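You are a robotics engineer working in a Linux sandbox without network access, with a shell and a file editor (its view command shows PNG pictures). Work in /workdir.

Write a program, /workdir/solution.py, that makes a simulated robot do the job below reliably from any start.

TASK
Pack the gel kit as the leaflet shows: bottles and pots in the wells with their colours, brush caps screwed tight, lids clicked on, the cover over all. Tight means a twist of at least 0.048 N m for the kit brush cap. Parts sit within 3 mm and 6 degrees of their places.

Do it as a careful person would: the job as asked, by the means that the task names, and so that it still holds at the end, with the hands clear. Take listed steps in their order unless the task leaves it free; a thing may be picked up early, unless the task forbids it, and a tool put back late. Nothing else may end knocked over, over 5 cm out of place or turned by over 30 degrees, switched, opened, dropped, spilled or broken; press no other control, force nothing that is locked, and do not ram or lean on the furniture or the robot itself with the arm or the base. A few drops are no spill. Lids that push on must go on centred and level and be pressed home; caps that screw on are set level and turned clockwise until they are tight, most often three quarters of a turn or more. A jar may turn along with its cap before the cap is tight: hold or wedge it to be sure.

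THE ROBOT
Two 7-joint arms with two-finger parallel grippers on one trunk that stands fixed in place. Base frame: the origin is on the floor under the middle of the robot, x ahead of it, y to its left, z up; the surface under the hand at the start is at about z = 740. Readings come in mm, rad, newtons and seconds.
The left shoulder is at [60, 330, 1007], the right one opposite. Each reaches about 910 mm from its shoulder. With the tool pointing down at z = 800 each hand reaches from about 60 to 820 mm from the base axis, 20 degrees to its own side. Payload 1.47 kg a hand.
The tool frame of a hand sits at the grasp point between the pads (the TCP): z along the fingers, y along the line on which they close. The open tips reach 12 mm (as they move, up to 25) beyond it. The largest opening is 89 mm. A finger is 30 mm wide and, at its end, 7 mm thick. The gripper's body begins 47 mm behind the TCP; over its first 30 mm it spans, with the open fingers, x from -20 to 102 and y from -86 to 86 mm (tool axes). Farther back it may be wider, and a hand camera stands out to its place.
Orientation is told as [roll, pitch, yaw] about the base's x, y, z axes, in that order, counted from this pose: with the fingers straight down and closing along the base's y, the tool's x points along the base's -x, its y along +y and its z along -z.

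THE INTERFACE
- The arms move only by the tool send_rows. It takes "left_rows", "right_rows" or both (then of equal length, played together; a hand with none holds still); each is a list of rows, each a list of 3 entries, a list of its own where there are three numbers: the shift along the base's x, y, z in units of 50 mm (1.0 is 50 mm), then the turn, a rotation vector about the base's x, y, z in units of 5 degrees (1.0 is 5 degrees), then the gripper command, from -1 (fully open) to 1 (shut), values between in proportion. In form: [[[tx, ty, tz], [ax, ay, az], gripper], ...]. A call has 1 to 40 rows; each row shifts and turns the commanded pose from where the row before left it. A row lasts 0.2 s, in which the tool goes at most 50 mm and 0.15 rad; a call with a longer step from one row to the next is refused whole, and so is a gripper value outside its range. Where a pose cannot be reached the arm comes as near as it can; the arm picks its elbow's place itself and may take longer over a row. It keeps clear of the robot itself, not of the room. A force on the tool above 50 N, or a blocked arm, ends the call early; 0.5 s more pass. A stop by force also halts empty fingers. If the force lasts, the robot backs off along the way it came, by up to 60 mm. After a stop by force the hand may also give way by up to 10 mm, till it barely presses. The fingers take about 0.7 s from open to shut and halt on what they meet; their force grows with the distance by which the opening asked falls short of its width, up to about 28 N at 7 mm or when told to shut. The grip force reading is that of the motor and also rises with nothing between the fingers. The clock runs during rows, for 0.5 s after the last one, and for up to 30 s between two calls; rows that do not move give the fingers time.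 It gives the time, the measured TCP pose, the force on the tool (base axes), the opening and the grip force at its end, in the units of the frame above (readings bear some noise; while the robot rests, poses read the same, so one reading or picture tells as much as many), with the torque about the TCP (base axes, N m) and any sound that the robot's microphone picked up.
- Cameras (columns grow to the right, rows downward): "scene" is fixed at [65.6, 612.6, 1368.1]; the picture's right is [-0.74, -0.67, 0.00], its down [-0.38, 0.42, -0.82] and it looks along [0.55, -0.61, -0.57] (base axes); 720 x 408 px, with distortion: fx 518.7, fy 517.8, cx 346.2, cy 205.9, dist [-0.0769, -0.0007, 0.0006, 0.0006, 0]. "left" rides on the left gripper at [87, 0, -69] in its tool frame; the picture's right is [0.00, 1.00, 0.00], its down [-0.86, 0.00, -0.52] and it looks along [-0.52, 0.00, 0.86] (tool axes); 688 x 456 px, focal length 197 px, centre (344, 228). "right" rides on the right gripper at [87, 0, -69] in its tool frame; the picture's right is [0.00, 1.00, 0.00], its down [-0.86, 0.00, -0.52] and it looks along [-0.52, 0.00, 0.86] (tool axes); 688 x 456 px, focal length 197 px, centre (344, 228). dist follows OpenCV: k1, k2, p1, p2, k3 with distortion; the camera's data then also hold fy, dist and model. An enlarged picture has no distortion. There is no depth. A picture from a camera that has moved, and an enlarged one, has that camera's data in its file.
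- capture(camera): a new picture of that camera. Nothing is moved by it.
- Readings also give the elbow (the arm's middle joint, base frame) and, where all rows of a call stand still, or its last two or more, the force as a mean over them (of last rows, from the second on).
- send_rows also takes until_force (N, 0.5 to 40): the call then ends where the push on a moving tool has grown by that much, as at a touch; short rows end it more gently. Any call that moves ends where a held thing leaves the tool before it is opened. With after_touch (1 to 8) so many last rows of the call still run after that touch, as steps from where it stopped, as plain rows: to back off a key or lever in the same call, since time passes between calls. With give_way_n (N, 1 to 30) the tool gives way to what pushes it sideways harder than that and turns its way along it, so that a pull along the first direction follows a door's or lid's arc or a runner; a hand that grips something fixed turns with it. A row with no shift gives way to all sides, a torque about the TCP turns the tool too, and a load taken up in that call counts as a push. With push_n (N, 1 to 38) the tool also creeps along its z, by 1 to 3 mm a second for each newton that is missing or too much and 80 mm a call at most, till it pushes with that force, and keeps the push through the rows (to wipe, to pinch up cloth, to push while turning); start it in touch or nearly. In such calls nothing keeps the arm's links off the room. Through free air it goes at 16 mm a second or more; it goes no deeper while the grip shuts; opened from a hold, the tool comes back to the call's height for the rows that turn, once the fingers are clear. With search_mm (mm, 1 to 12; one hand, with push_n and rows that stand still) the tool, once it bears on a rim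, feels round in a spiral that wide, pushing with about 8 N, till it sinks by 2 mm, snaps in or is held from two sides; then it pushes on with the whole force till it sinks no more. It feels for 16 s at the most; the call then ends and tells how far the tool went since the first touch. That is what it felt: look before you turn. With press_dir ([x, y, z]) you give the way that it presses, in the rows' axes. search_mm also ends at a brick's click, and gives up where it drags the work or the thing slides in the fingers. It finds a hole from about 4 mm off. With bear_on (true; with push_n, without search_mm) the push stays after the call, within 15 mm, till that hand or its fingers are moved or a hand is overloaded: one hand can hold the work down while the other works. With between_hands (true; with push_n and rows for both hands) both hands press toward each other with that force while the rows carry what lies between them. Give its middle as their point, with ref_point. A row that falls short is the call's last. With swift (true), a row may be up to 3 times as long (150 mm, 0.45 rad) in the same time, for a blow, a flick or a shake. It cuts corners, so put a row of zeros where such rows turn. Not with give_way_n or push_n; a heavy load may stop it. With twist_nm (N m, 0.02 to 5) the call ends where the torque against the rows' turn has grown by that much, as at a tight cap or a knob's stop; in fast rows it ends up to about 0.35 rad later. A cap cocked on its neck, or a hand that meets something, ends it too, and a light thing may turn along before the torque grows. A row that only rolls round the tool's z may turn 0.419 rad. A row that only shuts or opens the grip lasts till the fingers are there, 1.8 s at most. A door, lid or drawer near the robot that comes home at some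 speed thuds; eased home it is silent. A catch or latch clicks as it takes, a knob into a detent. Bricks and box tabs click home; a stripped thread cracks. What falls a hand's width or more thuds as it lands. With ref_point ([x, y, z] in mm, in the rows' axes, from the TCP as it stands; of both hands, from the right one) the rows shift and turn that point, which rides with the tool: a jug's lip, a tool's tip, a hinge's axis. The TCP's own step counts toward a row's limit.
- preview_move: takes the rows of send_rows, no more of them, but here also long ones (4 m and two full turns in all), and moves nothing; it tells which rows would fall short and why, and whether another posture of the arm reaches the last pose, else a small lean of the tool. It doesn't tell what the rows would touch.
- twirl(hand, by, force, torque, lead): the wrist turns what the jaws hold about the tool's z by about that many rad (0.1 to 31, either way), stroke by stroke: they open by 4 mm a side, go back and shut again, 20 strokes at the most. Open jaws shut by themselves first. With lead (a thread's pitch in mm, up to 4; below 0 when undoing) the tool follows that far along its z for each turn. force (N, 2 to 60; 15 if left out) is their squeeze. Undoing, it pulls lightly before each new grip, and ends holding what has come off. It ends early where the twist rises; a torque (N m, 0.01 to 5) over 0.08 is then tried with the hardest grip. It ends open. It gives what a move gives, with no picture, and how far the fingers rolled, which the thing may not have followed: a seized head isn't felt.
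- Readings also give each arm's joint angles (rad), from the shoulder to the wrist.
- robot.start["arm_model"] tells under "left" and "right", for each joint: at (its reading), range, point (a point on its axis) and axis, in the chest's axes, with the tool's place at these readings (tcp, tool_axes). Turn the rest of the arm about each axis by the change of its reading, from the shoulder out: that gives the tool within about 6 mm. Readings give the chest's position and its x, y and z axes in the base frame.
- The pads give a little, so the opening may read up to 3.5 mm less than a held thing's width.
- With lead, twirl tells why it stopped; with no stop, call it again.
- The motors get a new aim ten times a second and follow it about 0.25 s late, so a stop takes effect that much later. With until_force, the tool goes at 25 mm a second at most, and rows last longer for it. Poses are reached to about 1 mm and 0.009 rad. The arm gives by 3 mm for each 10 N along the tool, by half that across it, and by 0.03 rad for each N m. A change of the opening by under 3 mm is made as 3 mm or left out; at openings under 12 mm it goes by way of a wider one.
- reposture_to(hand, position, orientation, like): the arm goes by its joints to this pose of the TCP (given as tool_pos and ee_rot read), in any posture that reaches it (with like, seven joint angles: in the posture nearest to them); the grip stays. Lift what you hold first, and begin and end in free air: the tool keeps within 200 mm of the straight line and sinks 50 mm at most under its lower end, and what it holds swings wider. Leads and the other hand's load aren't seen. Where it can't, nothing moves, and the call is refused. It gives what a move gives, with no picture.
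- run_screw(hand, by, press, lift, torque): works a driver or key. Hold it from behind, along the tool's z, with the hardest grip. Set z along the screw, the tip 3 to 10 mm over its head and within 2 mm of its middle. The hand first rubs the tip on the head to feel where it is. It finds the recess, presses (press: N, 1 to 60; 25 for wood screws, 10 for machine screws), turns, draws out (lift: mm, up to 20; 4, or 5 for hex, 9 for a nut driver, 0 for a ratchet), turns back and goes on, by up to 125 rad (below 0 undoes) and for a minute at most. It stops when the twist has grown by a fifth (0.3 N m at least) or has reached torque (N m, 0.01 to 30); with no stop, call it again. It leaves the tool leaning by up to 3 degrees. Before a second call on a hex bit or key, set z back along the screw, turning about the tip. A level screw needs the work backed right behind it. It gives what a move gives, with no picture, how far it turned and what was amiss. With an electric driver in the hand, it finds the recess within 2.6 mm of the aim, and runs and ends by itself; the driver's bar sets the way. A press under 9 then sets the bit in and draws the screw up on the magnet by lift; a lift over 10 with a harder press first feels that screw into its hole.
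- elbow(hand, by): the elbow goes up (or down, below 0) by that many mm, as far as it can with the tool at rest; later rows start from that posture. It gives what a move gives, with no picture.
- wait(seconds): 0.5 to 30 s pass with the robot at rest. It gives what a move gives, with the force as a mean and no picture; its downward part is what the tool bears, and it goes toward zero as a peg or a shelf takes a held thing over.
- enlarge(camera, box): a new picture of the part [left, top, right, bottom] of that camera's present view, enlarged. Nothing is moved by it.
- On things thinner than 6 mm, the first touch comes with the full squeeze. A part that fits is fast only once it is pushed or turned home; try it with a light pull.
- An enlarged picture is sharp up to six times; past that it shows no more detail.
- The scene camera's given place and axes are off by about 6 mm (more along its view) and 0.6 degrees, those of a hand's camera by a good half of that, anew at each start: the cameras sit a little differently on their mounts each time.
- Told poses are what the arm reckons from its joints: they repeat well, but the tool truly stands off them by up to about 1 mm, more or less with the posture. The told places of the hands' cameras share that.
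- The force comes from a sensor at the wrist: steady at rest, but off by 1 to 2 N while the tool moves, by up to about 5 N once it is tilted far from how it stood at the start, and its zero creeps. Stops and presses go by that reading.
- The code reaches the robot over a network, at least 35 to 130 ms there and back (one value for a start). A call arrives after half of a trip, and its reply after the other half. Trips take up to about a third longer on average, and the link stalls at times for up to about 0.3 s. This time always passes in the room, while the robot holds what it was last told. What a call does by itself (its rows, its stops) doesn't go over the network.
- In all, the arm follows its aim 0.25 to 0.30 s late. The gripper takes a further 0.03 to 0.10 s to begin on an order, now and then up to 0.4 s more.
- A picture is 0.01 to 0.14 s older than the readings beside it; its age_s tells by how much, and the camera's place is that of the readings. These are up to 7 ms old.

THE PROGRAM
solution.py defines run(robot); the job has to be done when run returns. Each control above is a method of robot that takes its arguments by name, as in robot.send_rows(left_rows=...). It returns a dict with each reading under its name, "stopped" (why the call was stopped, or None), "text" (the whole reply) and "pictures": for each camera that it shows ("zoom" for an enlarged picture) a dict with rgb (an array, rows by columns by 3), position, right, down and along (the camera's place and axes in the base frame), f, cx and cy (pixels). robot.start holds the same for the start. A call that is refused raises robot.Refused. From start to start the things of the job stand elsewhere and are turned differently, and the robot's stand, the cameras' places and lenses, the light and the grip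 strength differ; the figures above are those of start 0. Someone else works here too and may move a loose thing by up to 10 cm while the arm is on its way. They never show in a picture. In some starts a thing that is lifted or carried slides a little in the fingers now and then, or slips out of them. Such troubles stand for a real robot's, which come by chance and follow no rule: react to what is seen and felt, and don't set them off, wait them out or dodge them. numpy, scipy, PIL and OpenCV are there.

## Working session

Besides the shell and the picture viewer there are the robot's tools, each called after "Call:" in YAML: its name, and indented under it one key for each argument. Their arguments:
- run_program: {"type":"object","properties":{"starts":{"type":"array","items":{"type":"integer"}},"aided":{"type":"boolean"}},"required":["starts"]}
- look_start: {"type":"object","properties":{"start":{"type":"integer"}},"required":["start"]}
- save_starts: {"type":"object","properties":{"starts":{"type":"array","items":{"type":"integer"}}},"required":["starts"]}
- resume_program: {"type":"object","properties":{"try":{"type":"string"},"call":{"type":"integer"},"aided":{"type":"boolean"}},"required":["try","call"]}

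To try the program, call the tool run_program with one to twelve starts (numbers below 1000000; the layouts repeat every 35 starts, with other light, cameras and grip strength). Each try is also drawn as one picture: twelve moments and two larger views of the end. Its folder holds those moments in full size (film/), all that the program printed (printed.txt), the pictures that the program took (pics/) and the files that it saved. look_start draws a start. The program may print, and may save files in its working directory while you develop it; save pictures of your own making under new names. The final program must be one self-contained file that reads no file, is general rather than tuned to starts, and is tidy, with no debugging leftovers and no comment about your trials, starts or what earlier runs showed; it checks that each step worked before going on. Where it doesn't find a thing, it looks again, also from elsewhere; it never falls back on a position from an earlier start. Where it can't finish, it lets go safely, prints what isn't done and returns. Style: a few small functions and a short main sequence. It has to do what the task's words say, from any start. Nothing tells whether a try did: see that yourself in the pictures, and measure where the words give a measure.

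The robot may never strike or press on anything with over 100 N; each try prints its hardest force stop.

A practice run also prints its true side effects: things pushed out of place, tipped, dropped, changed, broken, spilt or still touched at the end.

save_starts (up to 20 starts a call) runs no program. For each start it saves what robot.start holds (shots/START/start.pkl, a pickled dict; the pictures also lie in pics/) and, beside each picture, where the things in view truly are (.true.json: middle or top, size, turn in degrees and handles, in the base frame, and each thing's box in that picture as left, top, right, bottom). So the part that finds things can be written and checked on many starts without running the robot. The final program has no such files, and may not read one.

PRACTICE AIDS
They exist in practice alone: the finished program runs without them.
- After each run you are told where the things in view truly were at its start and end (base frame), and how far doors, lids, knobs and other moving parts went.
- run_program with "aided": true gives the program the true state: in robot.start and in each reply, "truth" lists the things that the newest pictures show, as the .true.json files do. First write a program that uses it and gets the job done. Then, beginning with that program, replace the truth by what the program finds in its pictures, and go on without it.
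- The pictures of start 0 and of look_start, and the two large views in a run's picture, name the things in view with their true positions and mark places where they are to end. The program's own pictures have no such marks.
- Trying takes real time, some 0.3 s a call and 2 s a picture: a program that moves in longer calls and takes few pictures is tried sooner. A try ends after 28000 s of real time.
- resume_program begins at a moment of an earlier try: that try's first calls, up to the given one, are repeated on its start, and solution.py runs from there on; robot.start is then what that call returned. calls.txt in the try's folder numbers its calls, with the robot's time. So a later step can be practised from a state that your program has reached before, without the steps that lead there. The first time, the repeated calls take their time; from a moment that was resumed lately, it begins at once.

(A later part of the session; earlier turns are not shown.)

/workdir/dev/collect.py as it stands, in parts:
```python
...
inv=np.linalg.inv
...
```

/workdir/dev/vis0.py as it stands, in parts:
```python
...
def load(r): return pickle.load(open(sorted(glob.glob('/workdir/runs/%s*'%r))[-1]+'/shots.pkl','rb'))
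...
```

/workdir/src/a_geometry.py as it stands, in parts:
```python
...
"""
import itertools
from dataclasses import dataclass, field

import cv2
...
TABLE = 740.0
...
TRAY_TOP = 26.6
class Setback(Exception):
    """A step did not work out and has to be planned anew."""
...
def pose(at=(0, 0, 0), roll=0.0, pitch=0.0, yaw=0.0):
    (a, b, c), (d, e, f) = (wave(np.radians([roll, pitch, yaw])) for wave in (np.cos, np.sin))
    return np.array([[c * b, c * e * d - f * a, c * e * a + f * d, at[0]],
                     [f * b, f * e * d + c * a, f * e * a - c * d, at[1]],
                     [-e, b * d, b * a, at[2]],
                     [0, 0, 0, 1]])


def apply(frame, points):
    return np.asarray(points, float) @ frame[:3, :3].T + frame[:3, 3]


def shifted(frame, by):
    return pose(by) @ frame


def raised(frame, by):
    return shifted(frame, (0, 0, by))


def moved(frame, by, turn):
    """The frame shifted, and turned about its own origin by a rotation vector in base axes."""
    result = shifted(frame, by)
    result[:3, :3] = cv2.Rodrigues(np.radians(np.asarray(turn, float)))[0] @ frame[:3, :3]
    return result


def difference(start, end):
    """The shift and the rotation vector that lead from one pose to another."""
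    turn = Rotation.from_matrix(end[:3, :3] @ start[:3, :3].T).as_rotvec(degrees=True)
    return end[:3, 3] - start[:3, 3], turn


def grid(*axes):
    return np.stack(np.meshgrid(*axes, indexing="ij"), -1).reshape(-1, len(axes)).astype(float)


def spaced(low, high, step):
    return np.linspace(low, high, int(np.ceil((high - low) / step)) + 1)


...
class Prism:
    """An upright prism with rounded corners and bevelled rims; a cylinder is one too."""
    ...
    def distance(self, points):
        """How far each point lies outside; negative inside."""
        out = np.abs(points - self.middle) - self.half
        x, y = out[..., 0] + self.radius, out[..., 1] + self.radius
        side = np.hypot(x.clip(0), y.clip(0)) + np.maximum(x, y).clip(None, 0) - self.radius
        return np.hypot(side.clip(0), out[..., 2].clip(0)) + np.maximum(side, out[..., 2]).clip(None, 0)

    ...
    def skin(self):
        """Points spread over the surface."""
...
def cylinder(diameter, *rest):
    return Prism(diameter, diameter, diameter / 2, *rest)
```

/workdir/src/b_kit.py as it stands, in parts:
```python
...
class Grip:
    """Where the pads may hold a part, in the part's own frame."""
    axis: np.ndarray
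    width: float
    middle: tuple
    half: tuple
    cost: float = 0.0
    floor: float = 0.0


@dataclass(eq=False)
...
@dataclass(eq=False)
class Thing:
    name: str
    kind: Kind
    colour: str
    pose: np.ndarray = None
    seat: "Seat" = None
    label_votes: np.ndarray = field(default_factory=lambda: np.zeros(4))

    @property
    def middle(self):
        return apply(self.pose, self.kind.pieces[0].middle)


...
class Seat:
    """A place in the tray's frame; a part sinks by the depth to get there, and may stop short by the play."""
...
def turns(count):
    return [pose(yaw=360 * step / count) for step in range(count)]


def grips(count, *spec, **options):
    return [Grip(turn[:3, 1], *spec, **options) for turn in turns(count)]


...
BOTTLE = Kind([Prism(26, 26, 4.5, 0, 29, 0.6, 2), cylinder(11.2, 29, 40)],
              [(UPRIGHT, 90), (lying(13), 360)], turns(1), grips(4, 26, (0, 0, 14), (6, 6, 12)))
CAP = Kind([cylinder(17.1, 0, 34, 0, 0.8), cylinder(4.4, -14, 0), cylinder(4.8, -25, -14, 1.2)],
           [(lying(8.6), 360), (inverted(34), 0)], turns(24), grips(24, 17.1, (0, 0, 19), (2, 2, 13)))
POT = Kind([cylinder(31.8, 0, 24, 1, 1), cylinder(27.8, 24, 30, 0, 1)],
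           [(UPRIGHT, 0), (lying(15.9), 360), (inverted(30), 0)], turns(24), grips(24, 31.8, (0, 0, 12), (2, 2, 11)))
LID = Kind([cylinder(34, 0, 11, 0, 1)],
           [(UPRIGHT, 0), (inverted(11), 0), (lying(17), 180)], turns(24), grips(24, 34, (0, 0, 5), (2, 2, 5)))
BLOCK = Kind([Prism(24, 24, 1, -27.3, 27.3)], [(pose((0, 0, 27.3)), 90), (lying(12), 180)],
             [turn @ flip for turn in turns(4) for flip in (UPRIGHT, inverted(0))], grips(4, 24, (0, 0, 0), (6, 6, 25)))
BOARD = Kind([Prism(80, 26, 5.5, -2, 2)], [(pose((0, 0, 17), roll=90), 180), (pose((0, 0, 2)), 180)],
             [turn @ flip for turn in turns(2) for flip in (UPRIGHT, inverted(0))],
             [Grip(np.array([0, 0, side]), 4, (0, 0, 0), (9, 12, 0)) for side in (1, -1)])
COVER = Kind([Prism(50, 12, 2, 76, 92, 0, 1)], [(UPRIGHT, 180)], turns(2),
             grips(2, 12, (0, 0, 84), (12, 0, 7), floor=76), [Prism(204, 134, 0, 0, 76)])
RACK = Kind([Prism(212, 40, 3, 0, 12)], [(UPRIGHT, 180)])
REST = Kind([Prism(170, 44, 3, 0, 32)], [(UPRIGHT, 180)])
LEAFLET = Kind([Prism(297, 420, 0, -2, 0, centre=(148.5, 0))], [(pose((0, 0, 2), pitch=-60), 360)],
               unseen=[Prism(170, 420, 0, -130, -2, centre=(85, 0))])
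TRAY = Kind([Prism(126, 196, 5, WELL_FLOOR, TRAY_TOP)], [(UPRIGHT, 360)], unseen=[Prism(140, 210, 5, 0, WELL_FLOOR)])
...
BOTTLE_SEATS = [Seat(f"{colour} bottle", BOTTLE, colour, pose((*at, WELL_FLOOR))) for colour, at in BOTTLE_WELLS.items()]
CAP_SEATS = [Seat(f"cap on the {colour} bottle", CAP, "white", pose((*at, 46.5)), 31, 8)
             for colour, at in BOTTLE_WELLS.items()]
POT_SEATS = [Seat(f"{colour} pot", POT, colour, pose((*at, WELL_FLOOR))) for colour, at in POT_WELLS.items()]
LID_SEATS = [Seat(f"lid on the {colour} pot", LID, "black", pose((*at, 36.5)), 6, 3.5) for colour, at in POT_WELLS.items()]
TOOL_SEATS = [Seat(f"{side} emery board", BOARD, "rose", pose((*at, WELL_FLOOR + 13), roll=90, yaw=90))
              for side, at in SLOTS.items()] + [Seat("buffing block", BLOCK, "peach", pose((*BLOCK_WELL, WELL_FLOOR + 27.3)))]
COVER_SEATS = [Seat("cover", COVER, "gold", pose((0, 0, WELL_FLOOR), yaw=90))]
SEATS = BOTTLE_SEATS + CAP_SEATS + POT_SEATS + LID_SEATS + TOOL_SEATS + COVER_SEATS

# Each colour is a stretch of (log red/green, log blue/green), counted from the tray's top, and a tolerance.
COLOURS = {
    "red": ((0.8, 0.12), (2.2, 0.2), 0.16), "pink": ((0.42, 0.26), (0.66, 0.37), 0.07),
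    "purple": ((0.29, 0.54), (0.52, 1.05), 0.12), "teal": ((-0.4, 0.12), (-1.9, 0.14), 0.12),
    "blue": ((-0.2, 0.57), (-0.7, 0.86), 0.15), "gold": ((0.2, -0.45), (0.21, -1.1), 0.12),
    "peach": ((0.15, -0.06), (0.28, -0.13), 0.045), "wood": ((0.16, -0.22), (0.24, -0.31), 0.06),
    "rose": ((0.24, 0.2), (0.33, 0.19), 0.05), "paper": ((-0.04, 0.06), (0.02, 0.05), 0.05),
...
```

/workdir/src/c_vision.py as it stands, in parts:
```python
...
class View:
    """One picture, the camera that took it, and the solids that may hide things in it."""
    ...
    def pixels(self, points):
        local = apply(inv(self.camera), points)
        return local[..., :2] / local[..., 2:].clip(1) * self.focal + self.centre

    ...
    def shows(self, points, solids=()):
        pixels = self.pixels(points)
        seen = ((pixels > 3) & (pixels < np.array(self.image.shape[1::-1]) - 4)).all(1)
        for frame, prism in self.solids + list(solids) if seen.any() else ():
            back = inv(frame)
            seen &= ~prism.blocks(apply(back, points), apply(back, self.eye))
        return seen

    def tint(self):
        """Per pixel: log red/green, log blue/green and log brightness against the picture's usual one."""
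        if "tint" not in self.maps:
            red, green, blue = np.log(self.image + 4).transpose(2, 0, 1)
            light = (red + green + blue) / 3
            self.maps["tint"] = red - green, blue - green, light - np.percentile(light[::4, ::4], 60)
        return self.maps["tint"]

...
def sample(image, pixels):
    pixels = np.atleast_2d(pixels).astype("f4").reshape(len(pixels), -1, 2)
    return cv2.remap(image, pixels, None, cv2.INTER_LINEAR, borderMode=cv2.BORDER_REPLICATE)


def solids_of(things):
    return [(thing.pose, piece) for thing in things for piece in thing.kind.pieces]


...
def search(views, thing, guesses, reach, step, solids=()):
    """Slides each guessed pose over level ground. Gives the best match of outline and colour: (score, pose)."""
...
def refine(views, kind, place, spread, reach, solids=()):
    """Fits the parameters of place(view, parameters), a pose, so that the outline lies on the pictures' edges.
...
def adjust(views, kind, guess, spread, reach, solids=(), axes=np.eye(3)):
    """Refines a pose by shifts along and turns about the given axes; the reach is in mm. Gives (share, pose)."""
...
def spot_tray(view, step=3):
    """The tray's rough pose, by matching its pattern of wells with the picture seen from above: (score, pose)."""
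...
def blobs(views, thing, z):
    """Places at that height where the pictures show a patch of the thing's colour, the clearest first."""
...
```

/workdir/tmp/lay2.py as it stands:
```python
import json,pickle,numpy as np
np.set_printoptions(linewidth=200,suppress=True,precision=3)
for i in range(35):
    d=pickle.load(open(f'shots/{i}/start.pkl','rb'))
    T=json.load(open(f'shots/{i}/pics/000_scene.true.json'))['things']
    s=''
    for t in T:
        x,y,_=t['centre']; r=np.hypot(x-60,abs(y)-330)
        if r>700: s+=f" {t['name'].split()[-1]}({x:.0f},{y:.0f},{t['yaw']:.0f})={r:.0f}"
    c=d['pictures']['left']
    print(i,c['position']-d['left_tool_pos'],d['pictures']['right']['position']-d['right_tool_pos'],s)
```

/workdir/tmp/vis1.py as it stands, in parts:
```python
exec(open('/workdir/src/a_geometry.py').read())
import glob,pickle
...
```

View /workdir/tmp/a.png

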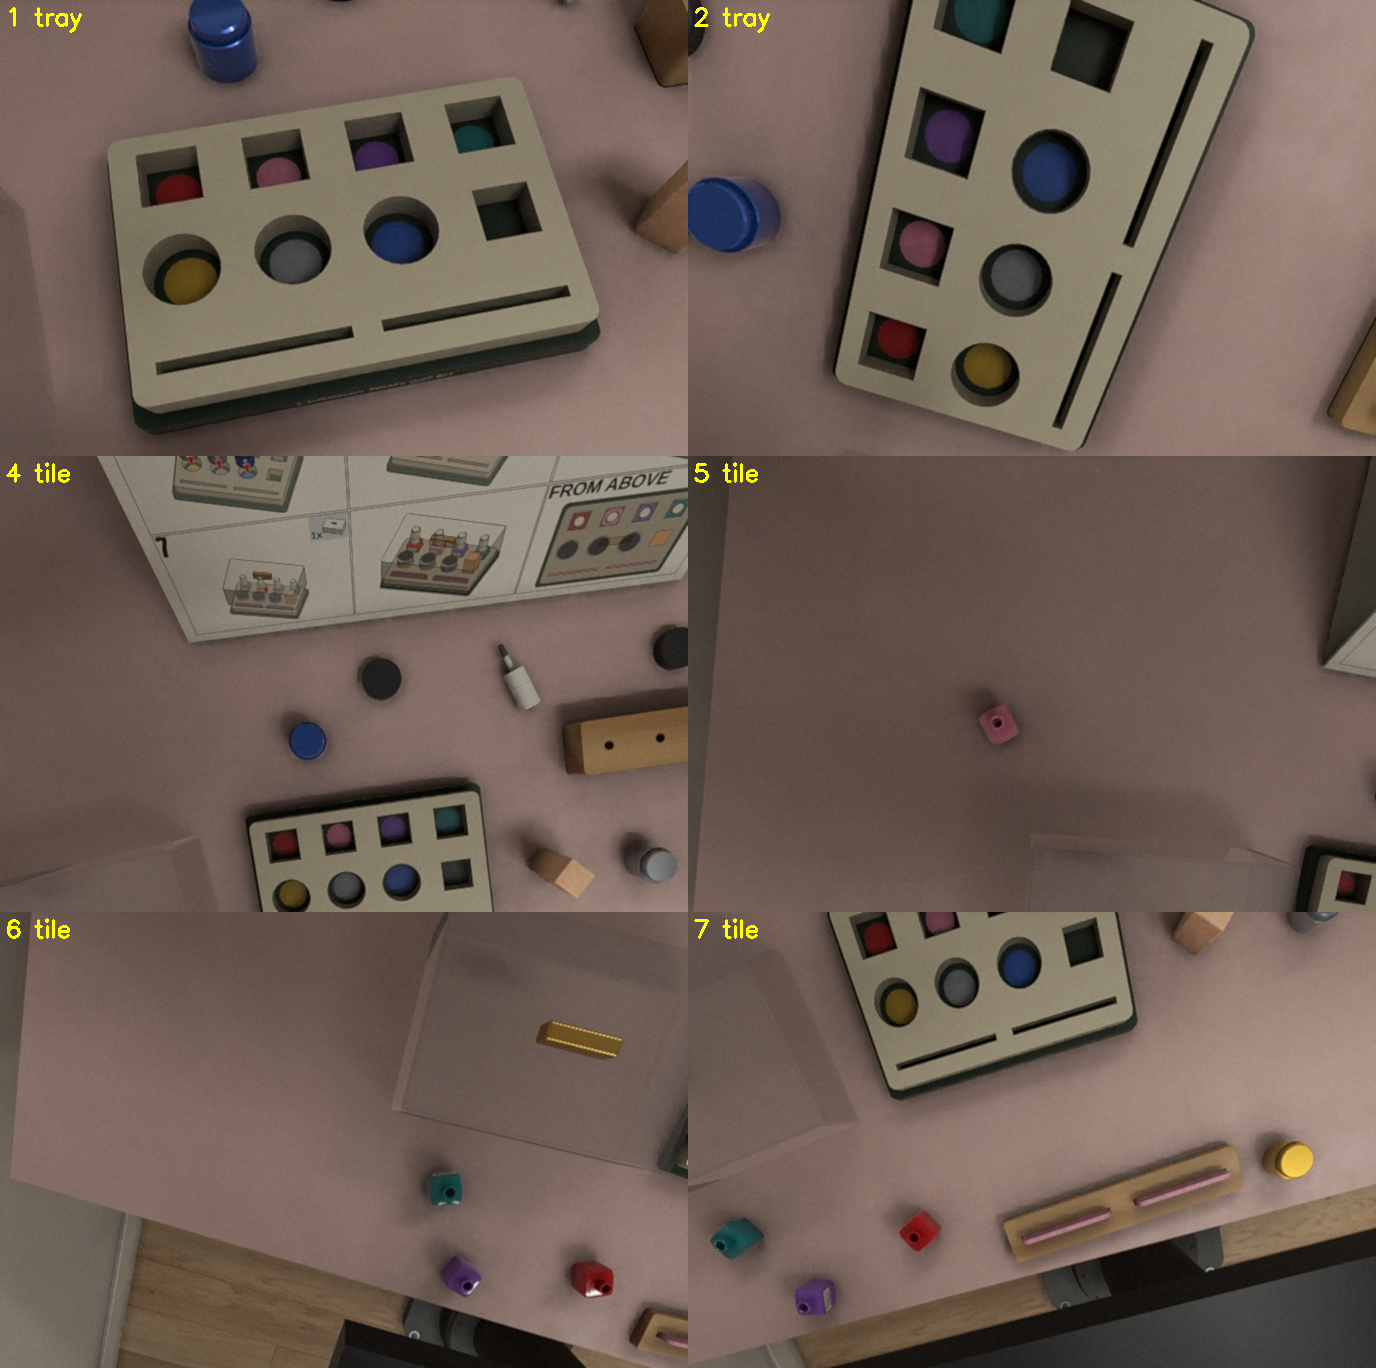

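```bash
cd /workdir; python - <<'E'
import re
p='src/a_geometry.py'; s=open(p).read()
s=s.replace("import itertools\nfrom dataclasses import dataclass, field\n","from collections import Counter\nfrom dataclasses import dataclass, field\nfrom functools import lru_cache\nfrom itertools import product\n")
s=s.replace('''def grid(*axes):''','''def heading(vector):
    return np.degrees(np.arctan2(vector[1], vector[0]))


def grid(*axes):''')
open(p,'w').write(s)
p='src/b_kit.py'; s=open(p).read()
s=s.replace('''    cost: float = 0.0
    floor: float = 0.0
''','''    cost: float = 0.0
    floor: float = 0.0
    skews: tuple = (0,)
''')
s=s.replace('''turns(24), grips(24, 17.1, (0, 0, 19), (2, 2, 13)))''','''turns(24),
           grips(24, 17.1, (0, 0, 19), (2, 2, 13), skews=(0, -20, 20, -40, 40)))''')
s=s.replace('''[Grip(np.array([0, 0, side]), 4, (0, 0, 0), (9, 12, 0)) for side in (1, -1)])''','''[Grip(np.array([0, 0, side]), 4, (0, 0, 0), (9, 12, 0)) for side in (1, -1)]
             + [Grip(np.array([side, 0, 0]), 80, (0, 0, 0), (0, 8, 1.5), cost=6) for side in (1, -1)])''')
s=s.replace('''grips(2, 12, (0, 0, 84), (12, 0, 7), floor=76), [Prism(204, 134, 0, 0, 76)])''','''grips(2, 12, (0, 0, 84), (12, 0, 7), floor=76)
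             + [Grip(np.array([side, 0, 0]), 50, (0, 0, 84), (0, 4, 7), cost=4, floor=76) for side in (1, -1)],
             [Prism(204, 134, 0, 0, 76)])''')
s=s.replace('''SEATS = BOTTLE_SEATS + CAP_SEATS + POT_SEATS + LID_SEATS + TOOL_SEATS + COVER_SEATS
''','''STEPS = [BOTTLE_SEATS, CAP_SEATS, POT_SEATS, LID_SEATS, TOOL_SEATS, COVER_SEATS]
SEATS = sum(STEPS, [])
''')
s=s.replace('''class Thing:
    name: str
''','''class Thing:
''')
s=s.replace('''    label_votes: np.ndarray = field(default_factory=lambda: np.zeros(4))
''','''    label_known: bool = False
''')
open(p,'w').write(s)
E
cat > src/d_hands.py <<'E'


# ---------------------------------------------------------------- the hands

DOWN = pose(pitch=180)
MOUNT = pose((86.62, 0, -69.97), pitch=-31.1) @ pose(yaw=90)
WIDE_OPEN = 88.7
UPPER_ARM, FOREARM, WRIST_OFFSET, WRIST_HEIGHT = 297.7, 351.1, 76, 247
HAND_BODY = [Prism(50, 86, 5, -80, -47), Prism(86, 96, 30, -220, -77), Prism(34, 56, 3, -128, -62, centre=(-41, 0)),
             Prism(49, 40, 3, -103, -52, centre=(86.5, 0)), Prism(90, 40, 3, -135, -80, centre=(65, 0)),
             cylinder(242, -295, -200)]


def tool_pose(at, pitch, yaw):
    """The hand pointing down; a positive pitch lifts the camera's side."""
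    return pose(at, 0, pitch, yaw) @ DOWN


def fingertip(opening):
    """How far the tips stand beyond the TCP."""
    return np.sqrt(55 ** 2 - (opening / 2 - 9) ** 2) - 29.6


@lru_cache(None)
def fingers(opening):
    tip = fingertip(opening)
    return [Prism(30, thickness, 0, tip - high, tip - low, centre=(0, side * (opening + thickness) / 2))
            for thickness, low, high in ((7.5, 0, 20), (14, 20, 48)) for side in (1, -1)
            ] + [Prism(24, opening + 84, 0, -100, tip - 48)]


class Hand:
    """One arm with its gripper and camera. The load is the thing it holds, the hold that thing's pose in the tool frame."""

    def __init__(self, robot, side):
        self.robot, self.side, self.sign = robot, side, 1 if side == "left" else -1
        self.shoulder = np.array([60, 330 * self.sign, 1007.0])
        self.home, self.home_joints = tool_pose((300, 450 * self.sign, 1020), 20, 180), None
        self.opening, self.load, self.hold, self.heard = WIDE_OPEN, None, None, ""
        self.mount_error, self.white, self.awkward = np.eye(4), (0, 0), []
        self.read(robot.start)

    def read(self, reply):
        told = {name: reply[f"{self.side}_{name}"] for name in ("tool_pos", "ee_rot", "finger_gap", "joint angles")}
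        self.pose = pose(told["tool_pos"], *np.degrees(told["ee_rot"])) @ DOWN
        self.gap, self.joints = told["finger_gap"], np.array(told["joint angles"])
        self.force, self.torque = (np.array(reply[f"{self.side}_{name}"]) for name in ("force", "torque"))
        self.heard += "".join(line for line in reply.get("text", "").splitlines() if line.startswith("heard"))

    def bearing(self, point):
        return heading(point - self.shoulder)

    def angles(self, tool):
        """Roll, pitch and yaw, the yaw on the turn of the wrist that has the camera pointing away from the shoulder."""
        x, y, z = tool[2, :3] * [-1, 1, -1]
        bearing = self.bearing(tool[:3, 3])
        return heading((z, y)), heading((np.hypot(y, z), -x)), bearing + (heading(-tool[:3, 0]) - bearing) % 360

    def wrist(self, tool):
        """The wrist's place, counted from the shoulder."""
        back = tool[:3, 3] - WRIST_HEIGHT * tool[:3, 2] - self.shoulder
        across = back - (back @ tool[:3, 2]) * tool[:3, 2]
        return back - WRIST_OFFSET * across / (norm(across) + 1e-6)

    def slack(self, tool):
        """How much farther the arm could stretch."""
        return UPPER_ARM + FOREARM - norm(self.wrist(tool))

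    def bend(self, tool):
        """From 0 to 1, how far the tool is from the forearm's line and from the side where the wrist flips over."""
        wrist = self.wrist(tool)
        at_wrist = np.arccos(np.clip((FOREARM ** 2 + wrist @ wrist - UPPER_ARM ** 2) / (2 * FOREARM * norm(wrist)), -1, 1))
        droop = np.degrees(at_wrist - np.arcsin(wrist[2] / norm(wrist))) + 13
        _, aside, up = tool[:3, 2] @ pose(pitch=droop, yaw=heading(wrist))[:3, :3]
        return np.hypot(aside, min(up, 0))

    def strain(self, tool):
        """How uneasy a pose is for this arm; infinite where it can't be taken."""
        roll, pitch, yaw = self.angles(tool)
        place, slack = tool[:3, 3], self.slack(tool)
        twist = yaw - self.bearing(place) - 180
        if slack < 8 or abs(twist) > 145 or abs(roll) > 15 or not -42 < pitch < 72:
            return np.inf
        cramped = max(260 - norm((place - self.shoulder)[:2]), 0) / 60 + max(-place[1] * self.sign, 0) / 120
        failed = sum(norm(place - other[:3, 3]) < 90 and norm((tool - other)[:3, :3]) < 0.6 for other in self.awkward)
        return ((twist / 100) ** 4 + abs(twist) / 200 + abs(pitch) / 20 + max(35 - slack, 0) / 15
                + max(0.45 - self.bend(tool), 0) * 7 + cramped + 3 * failed)

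    def drawn_in(self, tool):
        """The pose brought toward the shoulder as far as the arm's reach demands."""
        inward = (self.shoulder - tool[:3, 3]) * [1, 1, 0]
        for _ in range(5):
            tool = shifted(tool, inward / norm(inward) * max(7 - self.slack(tool), 0))
        return tool

    def path(self, stops, step=28, turn=7):
        """Poses from the present one through the stops."""
        marks = [np.r_[tool[:3, 3], self.angles(tool)] for tool in [self.pose, *stops]]
        poses = [self.pose]
        for start, end in zip(marks, marks[1:]):
            count = int(max(norm((end - start)[:3]) / step, norm((end - start)[3:]) / turn)) + 1
            poses += [pose(mark[:3], *mark[3:]) @ DOWN for mark in np.linspace(start, end, count + 1)[1:]]
        return poses

    def rows(self, path):
        steps = [difference(start, end) for start, end in zip(path, path[1:])]
        return {f"{self.side}_rows": [[(by / 50).tolist(), (turn / 5).tolist(), float(1 - 2 * self.opening / WIDE_OPEN)]
                                      for by, turn in steps]}

    def can_follow(self, path):
        sparse = path[:-1:len(path) // 40 + 1] + path[-1:]
        return "fall short" not in self.robot.preview_move(**self.rows(sparse))["text"]

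    def follow(self, path, **guard):
        """Moves along the path; tells whether it got to the end without being stopped."""
        for first in range(0, len(path) - 1, 40):
            reply = self.robot.send_rows(**self.rows(path[first:first + 41]), **guard)
            self.read(reply)
            if self.load and self.gap < self.opening + 2:
                self.load = None
                raise Setback("the part slipped out of the fingers")
            if reply["stopped"]:
                return False
        return True

    def go(self, *stops):
        if not self.follow(self.path(stops)):
            raise Setback("the hand was stopped on its way")

    def lower(self, by, step=2.0, force=3.0):
        """Goes straight down until it touches something; tells whether it did."""
        return not self.follow([raised(self.pose, -depth) for depth in spaced(0, by, step)], until_force=force)

    def grip(self, opening):
        self.load, self.opening = None, float(np.clip(opening, 0, WIDE_OPEN))
        self.follow([self.pose] * 2)

    def unwind(self):
        """Rolls the wrist away from its stop."""
        way = np.sign(self.robot.start["arm_model"][self.side]["axis"][6][2])
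        self.follow([self.pose @ pose(yaw=yaw) for yaw in np.linspace(0, 0.8 * way * np.degrees(self.joints[6]), 21)])

    def view(self, target, half):
        """An enlarged picture that reaches about that far above and below the target."""
        whole = self.robot.start["pictures"][self.side]
        size = np.array(whole["rgb"].shape[1::-1])
        x, y, depth = apply(inv(self.pose @ MOUNT @ self.mount_error), target)
        reach = np.clip(half * whole["f"] / max(depth, 20), size[1] / 12, size[1] / 2) * size / size[1]
        middle = np.clip(np.array([x, y]) / max(depth, 20) * whole["f"] + size / 2, reach, size - reach)
        box = [int(edge) for edge in np.rint(np.r_[middle - reach, middle + reach])]
        view = View(self.robot.enlarge(camera=self.side, box=box)["pictures"]["zoom"], self.mount_error, self.white)
        self.pose = view.told @ inv(MOUNT)
        view.solids = [(self.pose, piece) for piece in fingers(round(self.gap))]
        return view
E
cat > src/e_routes.py <<'E'


# ---------------------------------------------------------------- getting about

CRUISE = TABLE + 110
MARGIN = 2.0


class Bench:
    """The hands and all that is known to stand on the table."""

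    def __init__(self, robot):
        self.hands = [Hand(robot, "left"), Hand(robot, "right")]
        self.tray, self.leaflet = Thing(TRAY, ""), Thing(LEAFLET, "paper")
        self.parts, self.done = [], []

    def things(self, *others):
        """All whose place is known, apart from the given ones."""
        return [thing for thing in [self.tray, self.leaflet, *self.parts] if thing.pose is not None and thing not in others]

    def obstacles(self, *others):
        return np.vstack([np.zeros((0, 3))] + [apply(thing.pose, thing.kind.skin) for thing in self.things(*others)])

    def move_tray(self, to):
        for part in self.parts:
            if part.seat:
                part.pose = to @ inv(self.tray.pose) @ part.pose
        self.tray.pose = to

    def floor(self, point):
        """The height of the tray's top or of the table at that place."""
        level = apply(inv(self.tray.pose), point) * [1, 1, 0] + TRAY.pieces[0].middle
        return TABLE + TRAY_TOP * (TRAY.pieces[0].distance(level) < 0)


def clearance(obstacles, frame, pieces):
    """The least distance from the pieces, set in that frame, to the obstacles and the table."""
    near = apply(inv(frame), obstacles[norm(obstacles - frame[:3, 3], axis=1) < 340])
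    return min(min(piece.distance(near).min(initial=99), apply(frame, piece.corners)[:, 2].min() - TABLE + 1)
               for piece in pieces)


def hand_clearance(obstacles, tool, opening):
    return clearance(obstacles, tool, fingers(round(opening)) + HAND_BODY)


def route(bench, hand, goal):
    """A free path to the goal: up, across and down again, drawn back toward the robot where need be."""
    obstacles = bench.obstacles(hand.load)
    carried = hand.load.kind.pieces + hand.load.kind.unseen if hand.load else []
    hanging = norm(apply(hand.hold, hand.load.kind.skin)[:, 2:], axis=1).max() if hand.load else 30

    def room(tool):
        return min([hand_clearance(obstacles, tool, hand.gap)] + [clearance(obstacles, tool @ hand.hold, [piece]) for piece in carried])

    least = min(8, room(hand.pose) - 1, room(goal) - 1)
    for back, higher in product((0, 100, 200), (0, 60, 140)):
        tops = [raised(tool, max(CRUISE + hanging + higher - tool[2, 3], 0)) for tool in (hand.pose, goal)]
        detour = [shifted(top, (-np.clip(top[0, 3] - 300, 0, back), 0, 0)) for top in tops if back]
        path = [hand.pose] + [hand.drawn_in(tool) for tool in hand.path([tops[0], *detour, tops[1], goal])[1:-1]] + [goal]
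        if all(room(tool) > least for tool in path):
            return path
    raise Setback("there is no free way for the hand")


def park(bench, hand):
    """Takes the hand to its home at the side, and sets the arm's joints right if they have wandered."""
    if norm(hand.pose - hand.home) > 10:
        hand.follow(route(bench, hand, hand.home))
    if hand.home_joints is None:
        hand.home_joints = hand.joints
    if abs(hand.joints - hand.home_joints).max() > 1.2:
        hand.read(hand.robot.reposture_to(hand=hand.side, position=hand.home[:3, 3].tolist(), like=hand.home_joints.tolist(),
                                          orientation=[0, np.radians(20), np.pi]))


def travel(bench, hand, goal, then=0):
    """Takes the hand to the goal, from where it can still go down by so much. The other hand stands aside."""
    park(bench, bench.hands[hand is bench.hands[0]])
    for _ in range(2):
        path = route(bench, hand, goal)
        if hand.can_follow(path + [raised(goal, -then)]):
            if hand.follow(path) and norm(hand.pose - goal) < 6:
                return
            break
        park(bench, hand)
    hand.awkward.append(goal)
    raise Setback("the arm can't get there")


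def easiest(bench, options, opening):
    """Of the options (hand, tool pose, cost), the easiest one that has room: (hand, tool pose)."""
    obstacles = bench.obstacles()
    for cost, hand, tool in sorted(((cost + hand.strain(tool), hand, tool) for hand, tool, cost in options), key=lambda o: o[0]):
        if cost < np.inf and hand_clearance(obstacles, tool, opening) > MARGIN:
            return hand, tool
    raise Setback("no hand has room there")


def look(bench, hands, target, distance, half, pitch=15, twist=0):
    """A picture of the target from that distance, with the tool as near to the given pitch and twist as can be."""
    def options():
        for hand, lean, turn in product(hands, range(0, 61, 5), range(-120, 121, 15)):
            tool = tool_pose((0, 0, 0), lean, hand.bearing(target) + 180 + turn)
            tool[:3, 3] = target - apply(tool @ MOUNT, distance * np.array([0, -0.27, 0.96]))
            yield hand, tool, abs(lean - pitch) / 6 + abs(turn - twist) / 15

    hand, tool = easiest(bench, options(), WIDE_OPEN)
    travel(bench, hand, tool)
    if hand.opening < WIDE_OPEN:
        hand.grip(WIDE_OPEN)
    return hand.view(target, half)
E
cat > src/f_find.py <<'E'


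# ---------------------------------------------------------------- finding things

def find_tray(bench, hand):
    """Looks over the table from several places until the tray shows; notes its rough pose and gives that picture."""
    for ahead, aside in product((600, 480, 720), (0, 200, -200)):
        view = look(bench, [hand], np.array([ahead, aside, TABLE]), 460, 270, pitch=35)
        score, place = spot_tray(view)
        if score > 0.35:
            bench.move_tray(place)
            return view
    raise Setback("the tray is nowhere to be seen")


def find_leaflet(bench, views):
    """The leaflet stands behind the tray and is the one tall thing that the hands have to keep off."""
    guesses = [bench.tray.pose @ pose((220, 0, 0), yaw=yaw) @ LEAFLET.stances[0][0] for yaw in range(-15, 16, 3)]
    place = search(views, bench.leaflet, guesses, 160, 10)[1]
    bench.leaflet.pose = adjust(views, LEAFLET, place, (20, 20, 0, 0, 0, 3), 12)[1]


def calibrate(bench, hand):
    """Learns how the camera sits on its mount, and the tray's exact pose, from three pictures of the tray."""
    tray = bench.tray.pose
    views = [look(bench, [hand], bench.tray.middle, 240, 100, pitch, twist) for pitch, twist in ((10, -60), (35, 0), (10, 60))]

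    def error(values):
        return pose(values[4:7], *values[7:10]) @ np.diag([1, 1, 1 + values[10] / 100, 1])

    def place(view, values):
        return view.told @ inv(view.told @ error(values)) @ tray @ pose(values[:3], yaw=values[3])

    values, share = refine(views, TRAY, place, (15, 15, 0.5, 3, 5, 5, 5, 0.7, 0.7, 0.7, 0.5), 30)
    if share < 0.6:
        raise Setback("the tray's pictures don't agree")
    bench.move_tray(tray @ pose((*values[:2], 0), yaw=values[3]))
    strip = apply(place(views[1], values), grid([-33], spaced(-85, 85, 5), [TRAY_TOP]))
    hand.white = [np.median(sample(tint, views[1].pixels(strip))) for tint in views[1].tint()[:2]]
    hand.mount_error = error(values)


def settle(views, thing, guesses, reach, step, solids):
    """The best pose near the guesses for a thing that rests on level ground: (score, pose)."""
    place = search(views, thing, guesses, reach, step, solids)[1]
    place = adjust(views, thing.kind, place, (3, 3, 0, 0, 0, 8), 1.2 * step, solids)[1]
    return search(views, thing, [place], 1, 1, solids)[0], place


def sightings(bench, views, kind, colour, stances):
    """Every place where the pictures may show such a thing: (score, thing)."""
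    solids, step = solids_of(bench.things()), max(2.5, kind.size / 20)
    for number, (stance, span) in enumerate(stances):
        middle = apply(stance, kind.pieces[0].middle)
        places = [place for place in blobs(views, Thing(kind, colour), TABLE + middle[2])
                  if (number or len(stances) > 1 or bench.floor(place) == TABLE)
                  and any(view.shows(raised(pose(place), TRAY_TOP)[None, :3, 3], solids)[0] for view in views)]
        for place in places[:12]:
            place = place + [0, 0, bench.floor(place) - TABLE]
            near = [view for view in views if view.shows(place[None])[0]]
            guesses = [pose(place, yaw=yaw) @ pose(-middle) @ stance
                       for yaw in np.arange(0, max(span, 1), np.clip(300 / kind.size, 5, 15))]
            if near:
                score, found = settle(near, Thing(kind, colour), guesses, max(5 * step, kind.size / 2), step, solids)
                yield score * (0.9 if number else 1), Thing(kind, colour, found)


def overlap(one, other):
    if {one.kind, other.kind} == {RACK, BOARD}:
        return False
    return any(b.kind.pieces[0].distance(apply(inv(b.pose), apply(a.pose, a.kind.skin))).min() < -2
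               for a, b in ((one, other), (other, one)))


def identify(bench, views, upset):
    """Replaces the loose things by the best set of sightings that don't overlap. Upset things may lie any way up."""
    bench.parts = [part for part in bench.parts if part.seat]
    wanted = Counter([(seat.kind, seat.colour) for seat in SEATS] + [(RACK, "wood"), (REST, "wood")])
    wanted -= Counter((part.kind, part.colour) for part in bench.parts)
    found = [sighting for kind, colour in wanted
             for sighting in sightings(bench, views, kind, colour, kind.stances if upset else kind.stances[:1])]
    for score, thing in sorted(found, key=lambda sighting: -sighting[0]):
        if score > 0.15 and wanted[thing.kind, thing.colour] and not any(overlap(thing, other) for other in bench.parts):
            wanted[thing.kind, thing.colour] -= 1
            bench.parts.append(thing)


def survey(bench, attempt=0):
    """Looks over the whole table, from other places at each attempt, and finds the loose things anew."""
    views, shift = [], 45 * np.array([np.sin(2 * attempt), np.sin(5 * attempt), 0])
    for hand in bench.hands:
        for ahead, aside in ((-150, 110), (20, 110), (190, 110), (190, 370), (20, 370), (-150, 370)):
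            target = bench.tray.pose[:3, 3] + [ahead, aside * hand.sign, 0] + shift
            views.append(look(bench, [hand], target, 420, 190))
    find_leaflet(bench, views)
    identify(bench, views, attempt > 0)


def confirm(bench, views, thing, reach=12):
    """Makes sure by close pictures that the thing is about where it was thought to be, and notes its exact pose."""
    centre = pose(thing.middle)
    guesses = [centre @ pose(yaw=yaw) @ inv(centre) @ thing.pose for yaw in (0, -7, 7)]
    score, place = settle(views, thing, guesses, reach, 1.5, solids_of(bench.things(thing)))
    if score < 0.2:
        raise Setback("a part is not where it was seen")
    thing.pose = place


def label_signs(view, bottle):
    """For each side of the bottle, how much paler it is at the label's height than below; nan where it can't be seen."""
    signs = np.full(4, np.nan)
    for side, turn in enumerate(turns(4)):
        face = bottle.pose @ turn
        towards = apply(inv(face), view.eye) - [-13, 0, 19]
        label, glass = (apply(face, grid([-13], spaced(-6, 6, 1), spaced(low, high, 1))) for low, high in ((16, 22), (4, 10)))
        if -towards[0] / norm(towards) > 0.17 and view.shows(label).all():
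            red, blue = (np.median(sample(tint, view.pixels(label))) - white for tint, white in zip(view.tint(), view.white))
            usual = np.mean(COLOURS[bottle.colour][:2], 0)
            signs[side] = 1 - np.array([red, blue]) @ usual / (usual @ usual)
    return signs


def find_label(bench, bottle):
    """Looks at the bottle from its sides, and turns its pose so that the label is on the -x side."""
    views, signs = [], np.full(4, -np.inf)
    for pitch, twist in ((0, -60), (0, 60), (45, 0), (0, 120), (0, -120)):
        views.append(look(bench, bench.hands, bottle.middle, 230, 45, pitch, twist))
        confirm(bench, views, bottle)
        signs = np.fmax(signs, label_signs(views[-1], bottle))
        if signs.max() > 0.55 or np.isinf(signs).sum() <= 1:
            break
    side = signs.argmax() if signs.max() > 0.55 else np.where(np.isinf(signs), 0.5, signs).argmax()
    bottle.pose, bottle.label_known = bottle.pose @ turns(4)[side], True
E
cat > src/g_plan.py <<'E'


# ---------------------------------------------------------------- planning

PITCHES = (-30, -20, -10, 0, 10, 20, 30, 45, 60)
PAD_SPOTS = grid(np.arange(-14, 15, 2), [0], np.arange(-14, 22))


@dataclass(eq=False)
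class Plan:
    """A way to move a part: the grasp in the part's frame, the part's pose in the shut hand, and where it goes."""
    cost: float
    hand: Hand = None
    part: Thing = None
    grip: Grip = None
    grasp: np.ndarray = None
    hold: np.ndarray = None
    opening: float = 0.0
    seat: Seat = None


def hover(kind):
    """How far above its place a part is approached from."""
    return 100 if kind is COVER else 55


def pad_cover(grip, where, tool):
    """For each spot of the pads that could lie on the grip's middle, the share of the grip that the pads then cover."""
    zone = grid(*[np.linspace(-1, 1, 9) if half else [0] for half in grip.half])
    weights = 1 - (zone ** 2).sum(1) / 5
    x, _, z = ((zone * grip.half) @ where[:3, :3].T @ tool[:3, :3]).T
    covered = (abs(x + PAD_SPOTS[:, :1]) < 14.5) & (abs(PAD_SPOTS[:, 2:] - z - 18) < 17.5)
    return covered @ weights / weights.sum() - 0.003 * abs(PAD_SPOTS[:, 0]) - 0.002 * abs(PAD_SPOTS[:, 2] - 10)


def keeps_off(bench, grip, where, tool):
    """For each spot of the pads, whether the fingertips then stay clear of what the part stands on."""
    middle = apply(where, grip.middle)
    floor = max(bench.floor(middle), where[2, 3] + grip.floor if grip.floor else 0)
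    return middle[2] + (PAD_SPOTS * [-1, 0, 1]) @ tool[2, :3] - 15 * abs(tool[2, 0]) > floor + 2.4


def proposals(bench, part, goals):
    """Plans that the arms can reach, for goals (seat, pose, cost); whether there is room is not yet asked."""
    back = inv(part.pose)
    for grip, pitch in product(part.kind.grips, PITCHES):
        axis, middle = part.pose[:3, :3] @ grip.axis, apply(part.pose, grip.middle)
        if abs(axis[2]) > 0.15:
            continue
        aligned = tool_pose(middle, pitch, heading(axis) - 90)
        merit = pad_cover(grip, part.pose, aligned) * keeps_off(bench, grip, part.pose, aligned)
        for seat, goal, extra in goals:
            placed = goal @ back @ aligned
            merits = merit * keeps_off(bench, grip, goal, placed)
            if placed[2, 2] > -0.3 or merits.max() < 0.15:
                continue
            spot = pose(PAD_SPOTS[merits.argmax()] * [-1, 0, 1] - [0, 0, fingertip(grip.width)])
            for hand in bench.hands:
                cost = extra + grip.cost + 3 * (1 - merits.max()) + hand.strain(raised(placed @ spot, hover(part.kind)))
                for skew in grip.skews if cost < np.inf else ():
                    grasp = tool_pose(middle, pitch, heading(axis) - 90 + skew) @ spot
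                    total = cost + abs(skew) / 4 + hand.strain(raised(grasp, hover(part.kind)))
                    if total < np.inf:
                        yield Plan(total, hand, part, grip, back @ grasp, inv(aligned @ spot) @ part.pose,
                                   min(grip.width + 12 + 1.1 * abs(skew), WIDE_OPEN), seat), goal


def released(grip):
    return min(grip.width + 9, WIDE_OPEN)


def best_plan(bench, part, goals, ignore=None):
    """The cheapest plan that has room at both ends; its cost is infinite if there is none."""
    obstacles, best, known = bench.obstacles(part, ignore), Plan(np.inf), {}

    def crowding(tool, opening):
        key = tool.round(1).tobytes(), opening
        if key not in known:
            room = hand_clearance(obstacles, tool, opening)
            known[key] = max(8 - room, 0) / 3 if room > MARGIN else np.inf
        return known[key]

    for plan, goal in sorted(proposals(bench, part, goals), key=lambda proposal: proposal[0].cost):
        if plan.cost >= best.cost:
            break
        plan.cost += crowding(part.pose @ plan.grasp, plan.opening)
        if plan.cost < best.cost:
            plan.cost += crowding(goal @ inv(plan.hold), released(plan.grip))
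            best = plan if plan.cost < best.cost else best
    return best


def seat_goals(bench, seat):
    return [(seat, bench.tray.pose @ seat.pose @ twin, 0) for twin in seat.kind.twins]


def free_spots(bench, part, count=6):
    """Clear places on the table, among the other things and near the robot, where the part can be set down."""
    others = np.array([thing.middle[:2] for thing in bench.things(bench.leaflet)], "f4")
    hull, obstacles = cv2.convexHull(others), bench.obstacles(part)[:, :2]
    room = norm(part.kind.skin[:, :2], axis=1).max() + 40
    spots = [spot for spot in grid(np.arange(250, 750, 25), np.arange(-450, 451, 25))
             if cv2.pointPolygonTest(hull, tuple(spot), False) > 0 and norm(obstacles - spot, axis=1).min() > room]
    chosen = []
    for spot in sorted(spots, key=lambda spot: norm((spot - [450, 0]) * [1, 0.4])):
        if all(norm(spot - other) > 90 for other in chosen):
            chosen.append(spot)
    return chosen[:count]


def rests(bench, part):
    """Ways to set the part down on free spots, as seats."""
    for spot, (stance, span) in product(free_spots(bench, part), part.kind.stances):
        middle = apply(stance, part.kind.pieces[0].middle) * [1, 1, 0]
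        for yaw in range(0, 360, 30) if span else [0]:
            place = pose((*spot, TABLE), yaw=yaw) @ pose(-middle) @ stance
            yield Seat("", part.kind, part.colour, inv(bench.tray.pose) @ place, 0)


def plan_for(bench, part, seat):
    """The best plan that takes the part to its seat or, failing that, to a spot from where it can go there."""
    direct = best_plan(bench, part, seat_goals(bench, seat))
    if direct.cost < 16:
        return direct
    goals = []
    for rest in rests(bench, part):
        there = Thing(part.kind, part.colour, bench.tray.pose @ rest.pose)
        onward = best_plan(bench, there, seat_goals(bench, seat)[::2], part).cost
        goals += [(rest, goal, onward + 2) for _, goal, _ in seat_goals(bench, rest) if onward < np.inf]
    return min(direct, best_plan(bench, part, sorted(goals, key=lambda goal: goal[2])[:400]), key=lambda plan: plan.cost)
E
cat > src/h_job.py <<'E'


# ---------------------------------------------------------------- handling

TIGHT = 0.06
THREAD_PITCH = 2.5
NUDGES = [(0, 0, 0)] + [radius * pose(yaw=yaw)[:3, 0] for radius, step in ((0.9, 60), (1.8, 45)) for yaw in range(0, 360, step)]


def pick(bench, plan):
    hand, part, lift = plan.hand, plan.part, hover(plan.part.kind)
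    travel(bench, hand, raised(part.pose @ plan.grasp, lift), lift)
    hand.grip(plan.opening)
    confirm(bench, [hand.view(part.middle, part.kind.size + 22)], part)
    grasp = part.pose @ plan.grasp
    if hand_clearance(bench.obstacles(part), grasp, plan.opening) < 1:
        raise Setback("there is no room for the fingers")
    hand.go(raised(grasp, lift))
    if hand.lower(lift, step=4):
        hand.awkward.append(grasp)
        raise Setback("the fingers met something")
    hand.grip(plan.grip.width - 8)
    if not -3.6 < hand.gap - plan.grip.width < 2:
        raise Setback("the fingers did not close on the part")
    hand.load, hand.hold = part, plan.hold
    hand.go(raised(hand.pose, lift))


def check_hold(bench, hand, view):
    """Measures how the part sits in the fingers; it may have slid."""
    part, axes = hand.load, hand.pose[:3, :3]
    fits = []
    for x, z, turn in [(0, 0, 0)] + list(product((0, -4, 4), (0, 4), (0, -8, 8)))[1:]:
        guess = moved(hand.pose @ hand.hold, axes @ [x, 0, z], turn * axes[:, 1])
        spread = (3, 1, 2, 0.3, 4, 0.3) if fits else (1.5, 1, 0.5, 0.3, 0.7, 0.3)
        fits.append(adjust([view], part.kind, guess, spread, 2.5, axes=axes))
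        if fits[0][0] > 0.7:
            break
    share, place = max(fits[0], *((share - 0.1, place) for share, place in fits), key=lambda fit: fit[0])
    if share > 0.25:
        hand.hold = inv(hand.pose) @ place


def check_tray(bench, view, solids):
    """Follows small moves of the tray. Gives its pose as this picture has it, height included."""
    share, place = adjust([view], TRAY, bench.tray.pose, (3, 3, 0.7, 0.1, 0.1, 0.7), 4, solids)
    if share < 0.4:
        raise Setback("the tray is not where it was seen")
    bench.move_tray(pose((*place[:2, 3], TABLE), yaw=heading(place[:, 0])))
    return place


def best_twin(bench, hand, seat, grip):
    """The seat's pose, in the tray's frame, that is easiest to reach with the part as it is held."""
    obstacles = bench.obstacles(hand.load)

    def cost(twin):
        tool = bench.tray.pose @ seat.pose @ twin @ inv(hand.hold)
        strain = hand.strain(raised(tool, hover(seat.kind)))
        room = hand_clearance(obstacles, tool, released(grip)) if strain < np.inf else 0
        return strain + max(8 - room, 0) / 3 if room > 0.5 else np.inf

    least, twin = min(((cost(twin), twin) for twin in seat.kind.twins), key=lambda option: option[0])
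    if least == np.inf:
        raise Setback("the part can't be put there as it is held")
    return seat.pose @ twin


def line_up(bench, hand, seat, goal):
    """Brings the held part close above its seat, by pictures that show both. Gives the part's height above the seat."""
    for _ in range(4):
        view = hand.view((hand.pose @ hand.hold)[:3, 3] if seat.kind is not COVER else hand.pose[:3, 3], 55)
        check_hold(bench, hand, view)
        hand.load.pose = hand.pose @ hand.hold
        tray = check_tray(bench, view, solids_of(bench.things(bench.tray))) if seat.depth else bench.tray.pose
        aim = raised(tray @ goal @ inv(hand.hold), seat.depth + 5)
        by, turn = difference(hand.load.pose, aim @ hand.hold)
        hand.go(aim)
        if norm(by[:2]) < 0.6 and norm(turn) < 1 and abs(by[2]) < 3 or not seat.depth:
            break
    return seat.depth + 5


def insert(hand, seat, height):
    """Lowers the part until it bears; where it stops on the rim, tries again a little to the side."""
    start = hand.pose
    for nudge in NUDGES:
        if norm(nudge):
            hand.follow([hand.pose, raised(hand.pose, start[2, 3] - hand.pose[2, 3] - 2)])
            hand.follow([start, shifted(start, nudge - previous)])
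        previous = np.array(nudge)
        touched = hand.lower(height + 6, step=1.5)
        if touched and height - (start[2, 3] - hand.pose[2, 3]) < seat.play:
            return
    hand.go(raised(start, 10))
    raise Setback("the part does not go in")


def put(bench, hand, seat, grip):
    part, lift = hand.load, hover(hand.load.kind)
    goal = best_twin(bench, hand, seat, grip)
    travel(bench, hand, raised(bench.tray.pose @ goal @ inv(hand.hold), seat.depth + 18), seat.depth + 18)
    insert(hand, seat, line_up(bench, hand, seat, goal))
    hand.grip(released(grip))
    part.pose = bench.tray.pose @ goal
    hand.go(raised(hand.pose, lift))
    confirm(bench, [hand.view(part.middle, part.kind.size + 22)], part, 3)
    part.seat = seat if seat.depth else None


def screw(bench, cap):
    """Turns the cap clockwise, stroke by stroke, until the wrist feels that it is tight."""
    top, opening, obstacles = apply(cap.pose, (0, 0, 41)), 29, bench.obstacles(cap)

    def arcs():
        for hand, pitch, half in product(bench.hands, range(0, 31, 5), (90, 60, 40, 25)):
            arc = [tool_pose(top, pitch, hand.bearing(top) + 180 + twist) for twist in spaced(-half, half, 5)[::-1]]
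            if all(hand_clearance(obstacles, tool, opening) > MARGIN for tool in arc[::4]):
                yield max(hand.strain(raised(tool, 25)) for tool in arc) + pitch / 5 + 90 / half, hand, arc

    cost, hand, arc = min(arcs(), key=lambda option: option[0], default=(np.inf, None, None))
    if cost == np.inf:
        raise Setback("no hand can turn the cap")
    travel(bench, hand, raised(arc[0], 35), 35)
    hand.grip(opening)
    before = cap.middle
    confirm(bench, [hand.view(cap.middle, 40)], cap, 3)
    hand.go(raised(shifted(arc[0], cap.middle - before), 35))
    if hand.lower(35, step=4):
        raise Setback("the fingers met something")
    stroke, turned = 5 * (len(arc) - 1), 0
    while turned < 1100:
        hand.grip(9)
        if not 13 < hand.gap < 19:
            raise Setback("the cap is not between the fingers")
        rest, start = hand.torque[2], hand.pose
        stopped = not hand.follow([raised(tool, -THREAD_PITCH * 5 * step / 360) for step, tool in enumerate(arc)], twist_nm=TIGHT)
        twist = hand.torque[2] - rest
        turned += -difference(start, hand.pose)[1][2] if stopped else stroke
        hand.grip(opening)
        if stopped:
            hand.go(raised(hand.pose, 40))
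            if turned < 200:
                raise Setback("the cap jams")
            return
        hand.follow(arc[::-1])
    raise Setback("the cap does not get tight")


def press(bench, lid):
    """Presses on the middle of the lid with the fingertips until it snaps home."""
    top, opening = apply(lid.pose, (0, 0, 11)), 14

    def options():
        for hand, pitch, twist in product(bench.hands, range(0, 31, 5), range(-90, 91, 30)):
            tips = tool_pose(top, pitch, hand.bearing(top) + 180 + twist)
            yield hand, raised(tips @ pose((15 * (pitch > 0), 0, -fingertip(opening))), 20), pitch / 3

    hand, tool = easiest(bench, options(), opening)
    travel(bench, hand, raised(tool, 15), 40)
    hand.grip(opening)
    hand.heard, rest = "", hand.force[2]
    hand.lower(42, step=3)
    for _ in range(25):
        if "snap" in hand.heard or hand.force[2] - rest > 43:
            break
        hand.follow([hand.pose, raised(hand.pose, -2)])
    hand.go(raised(tool, 30))
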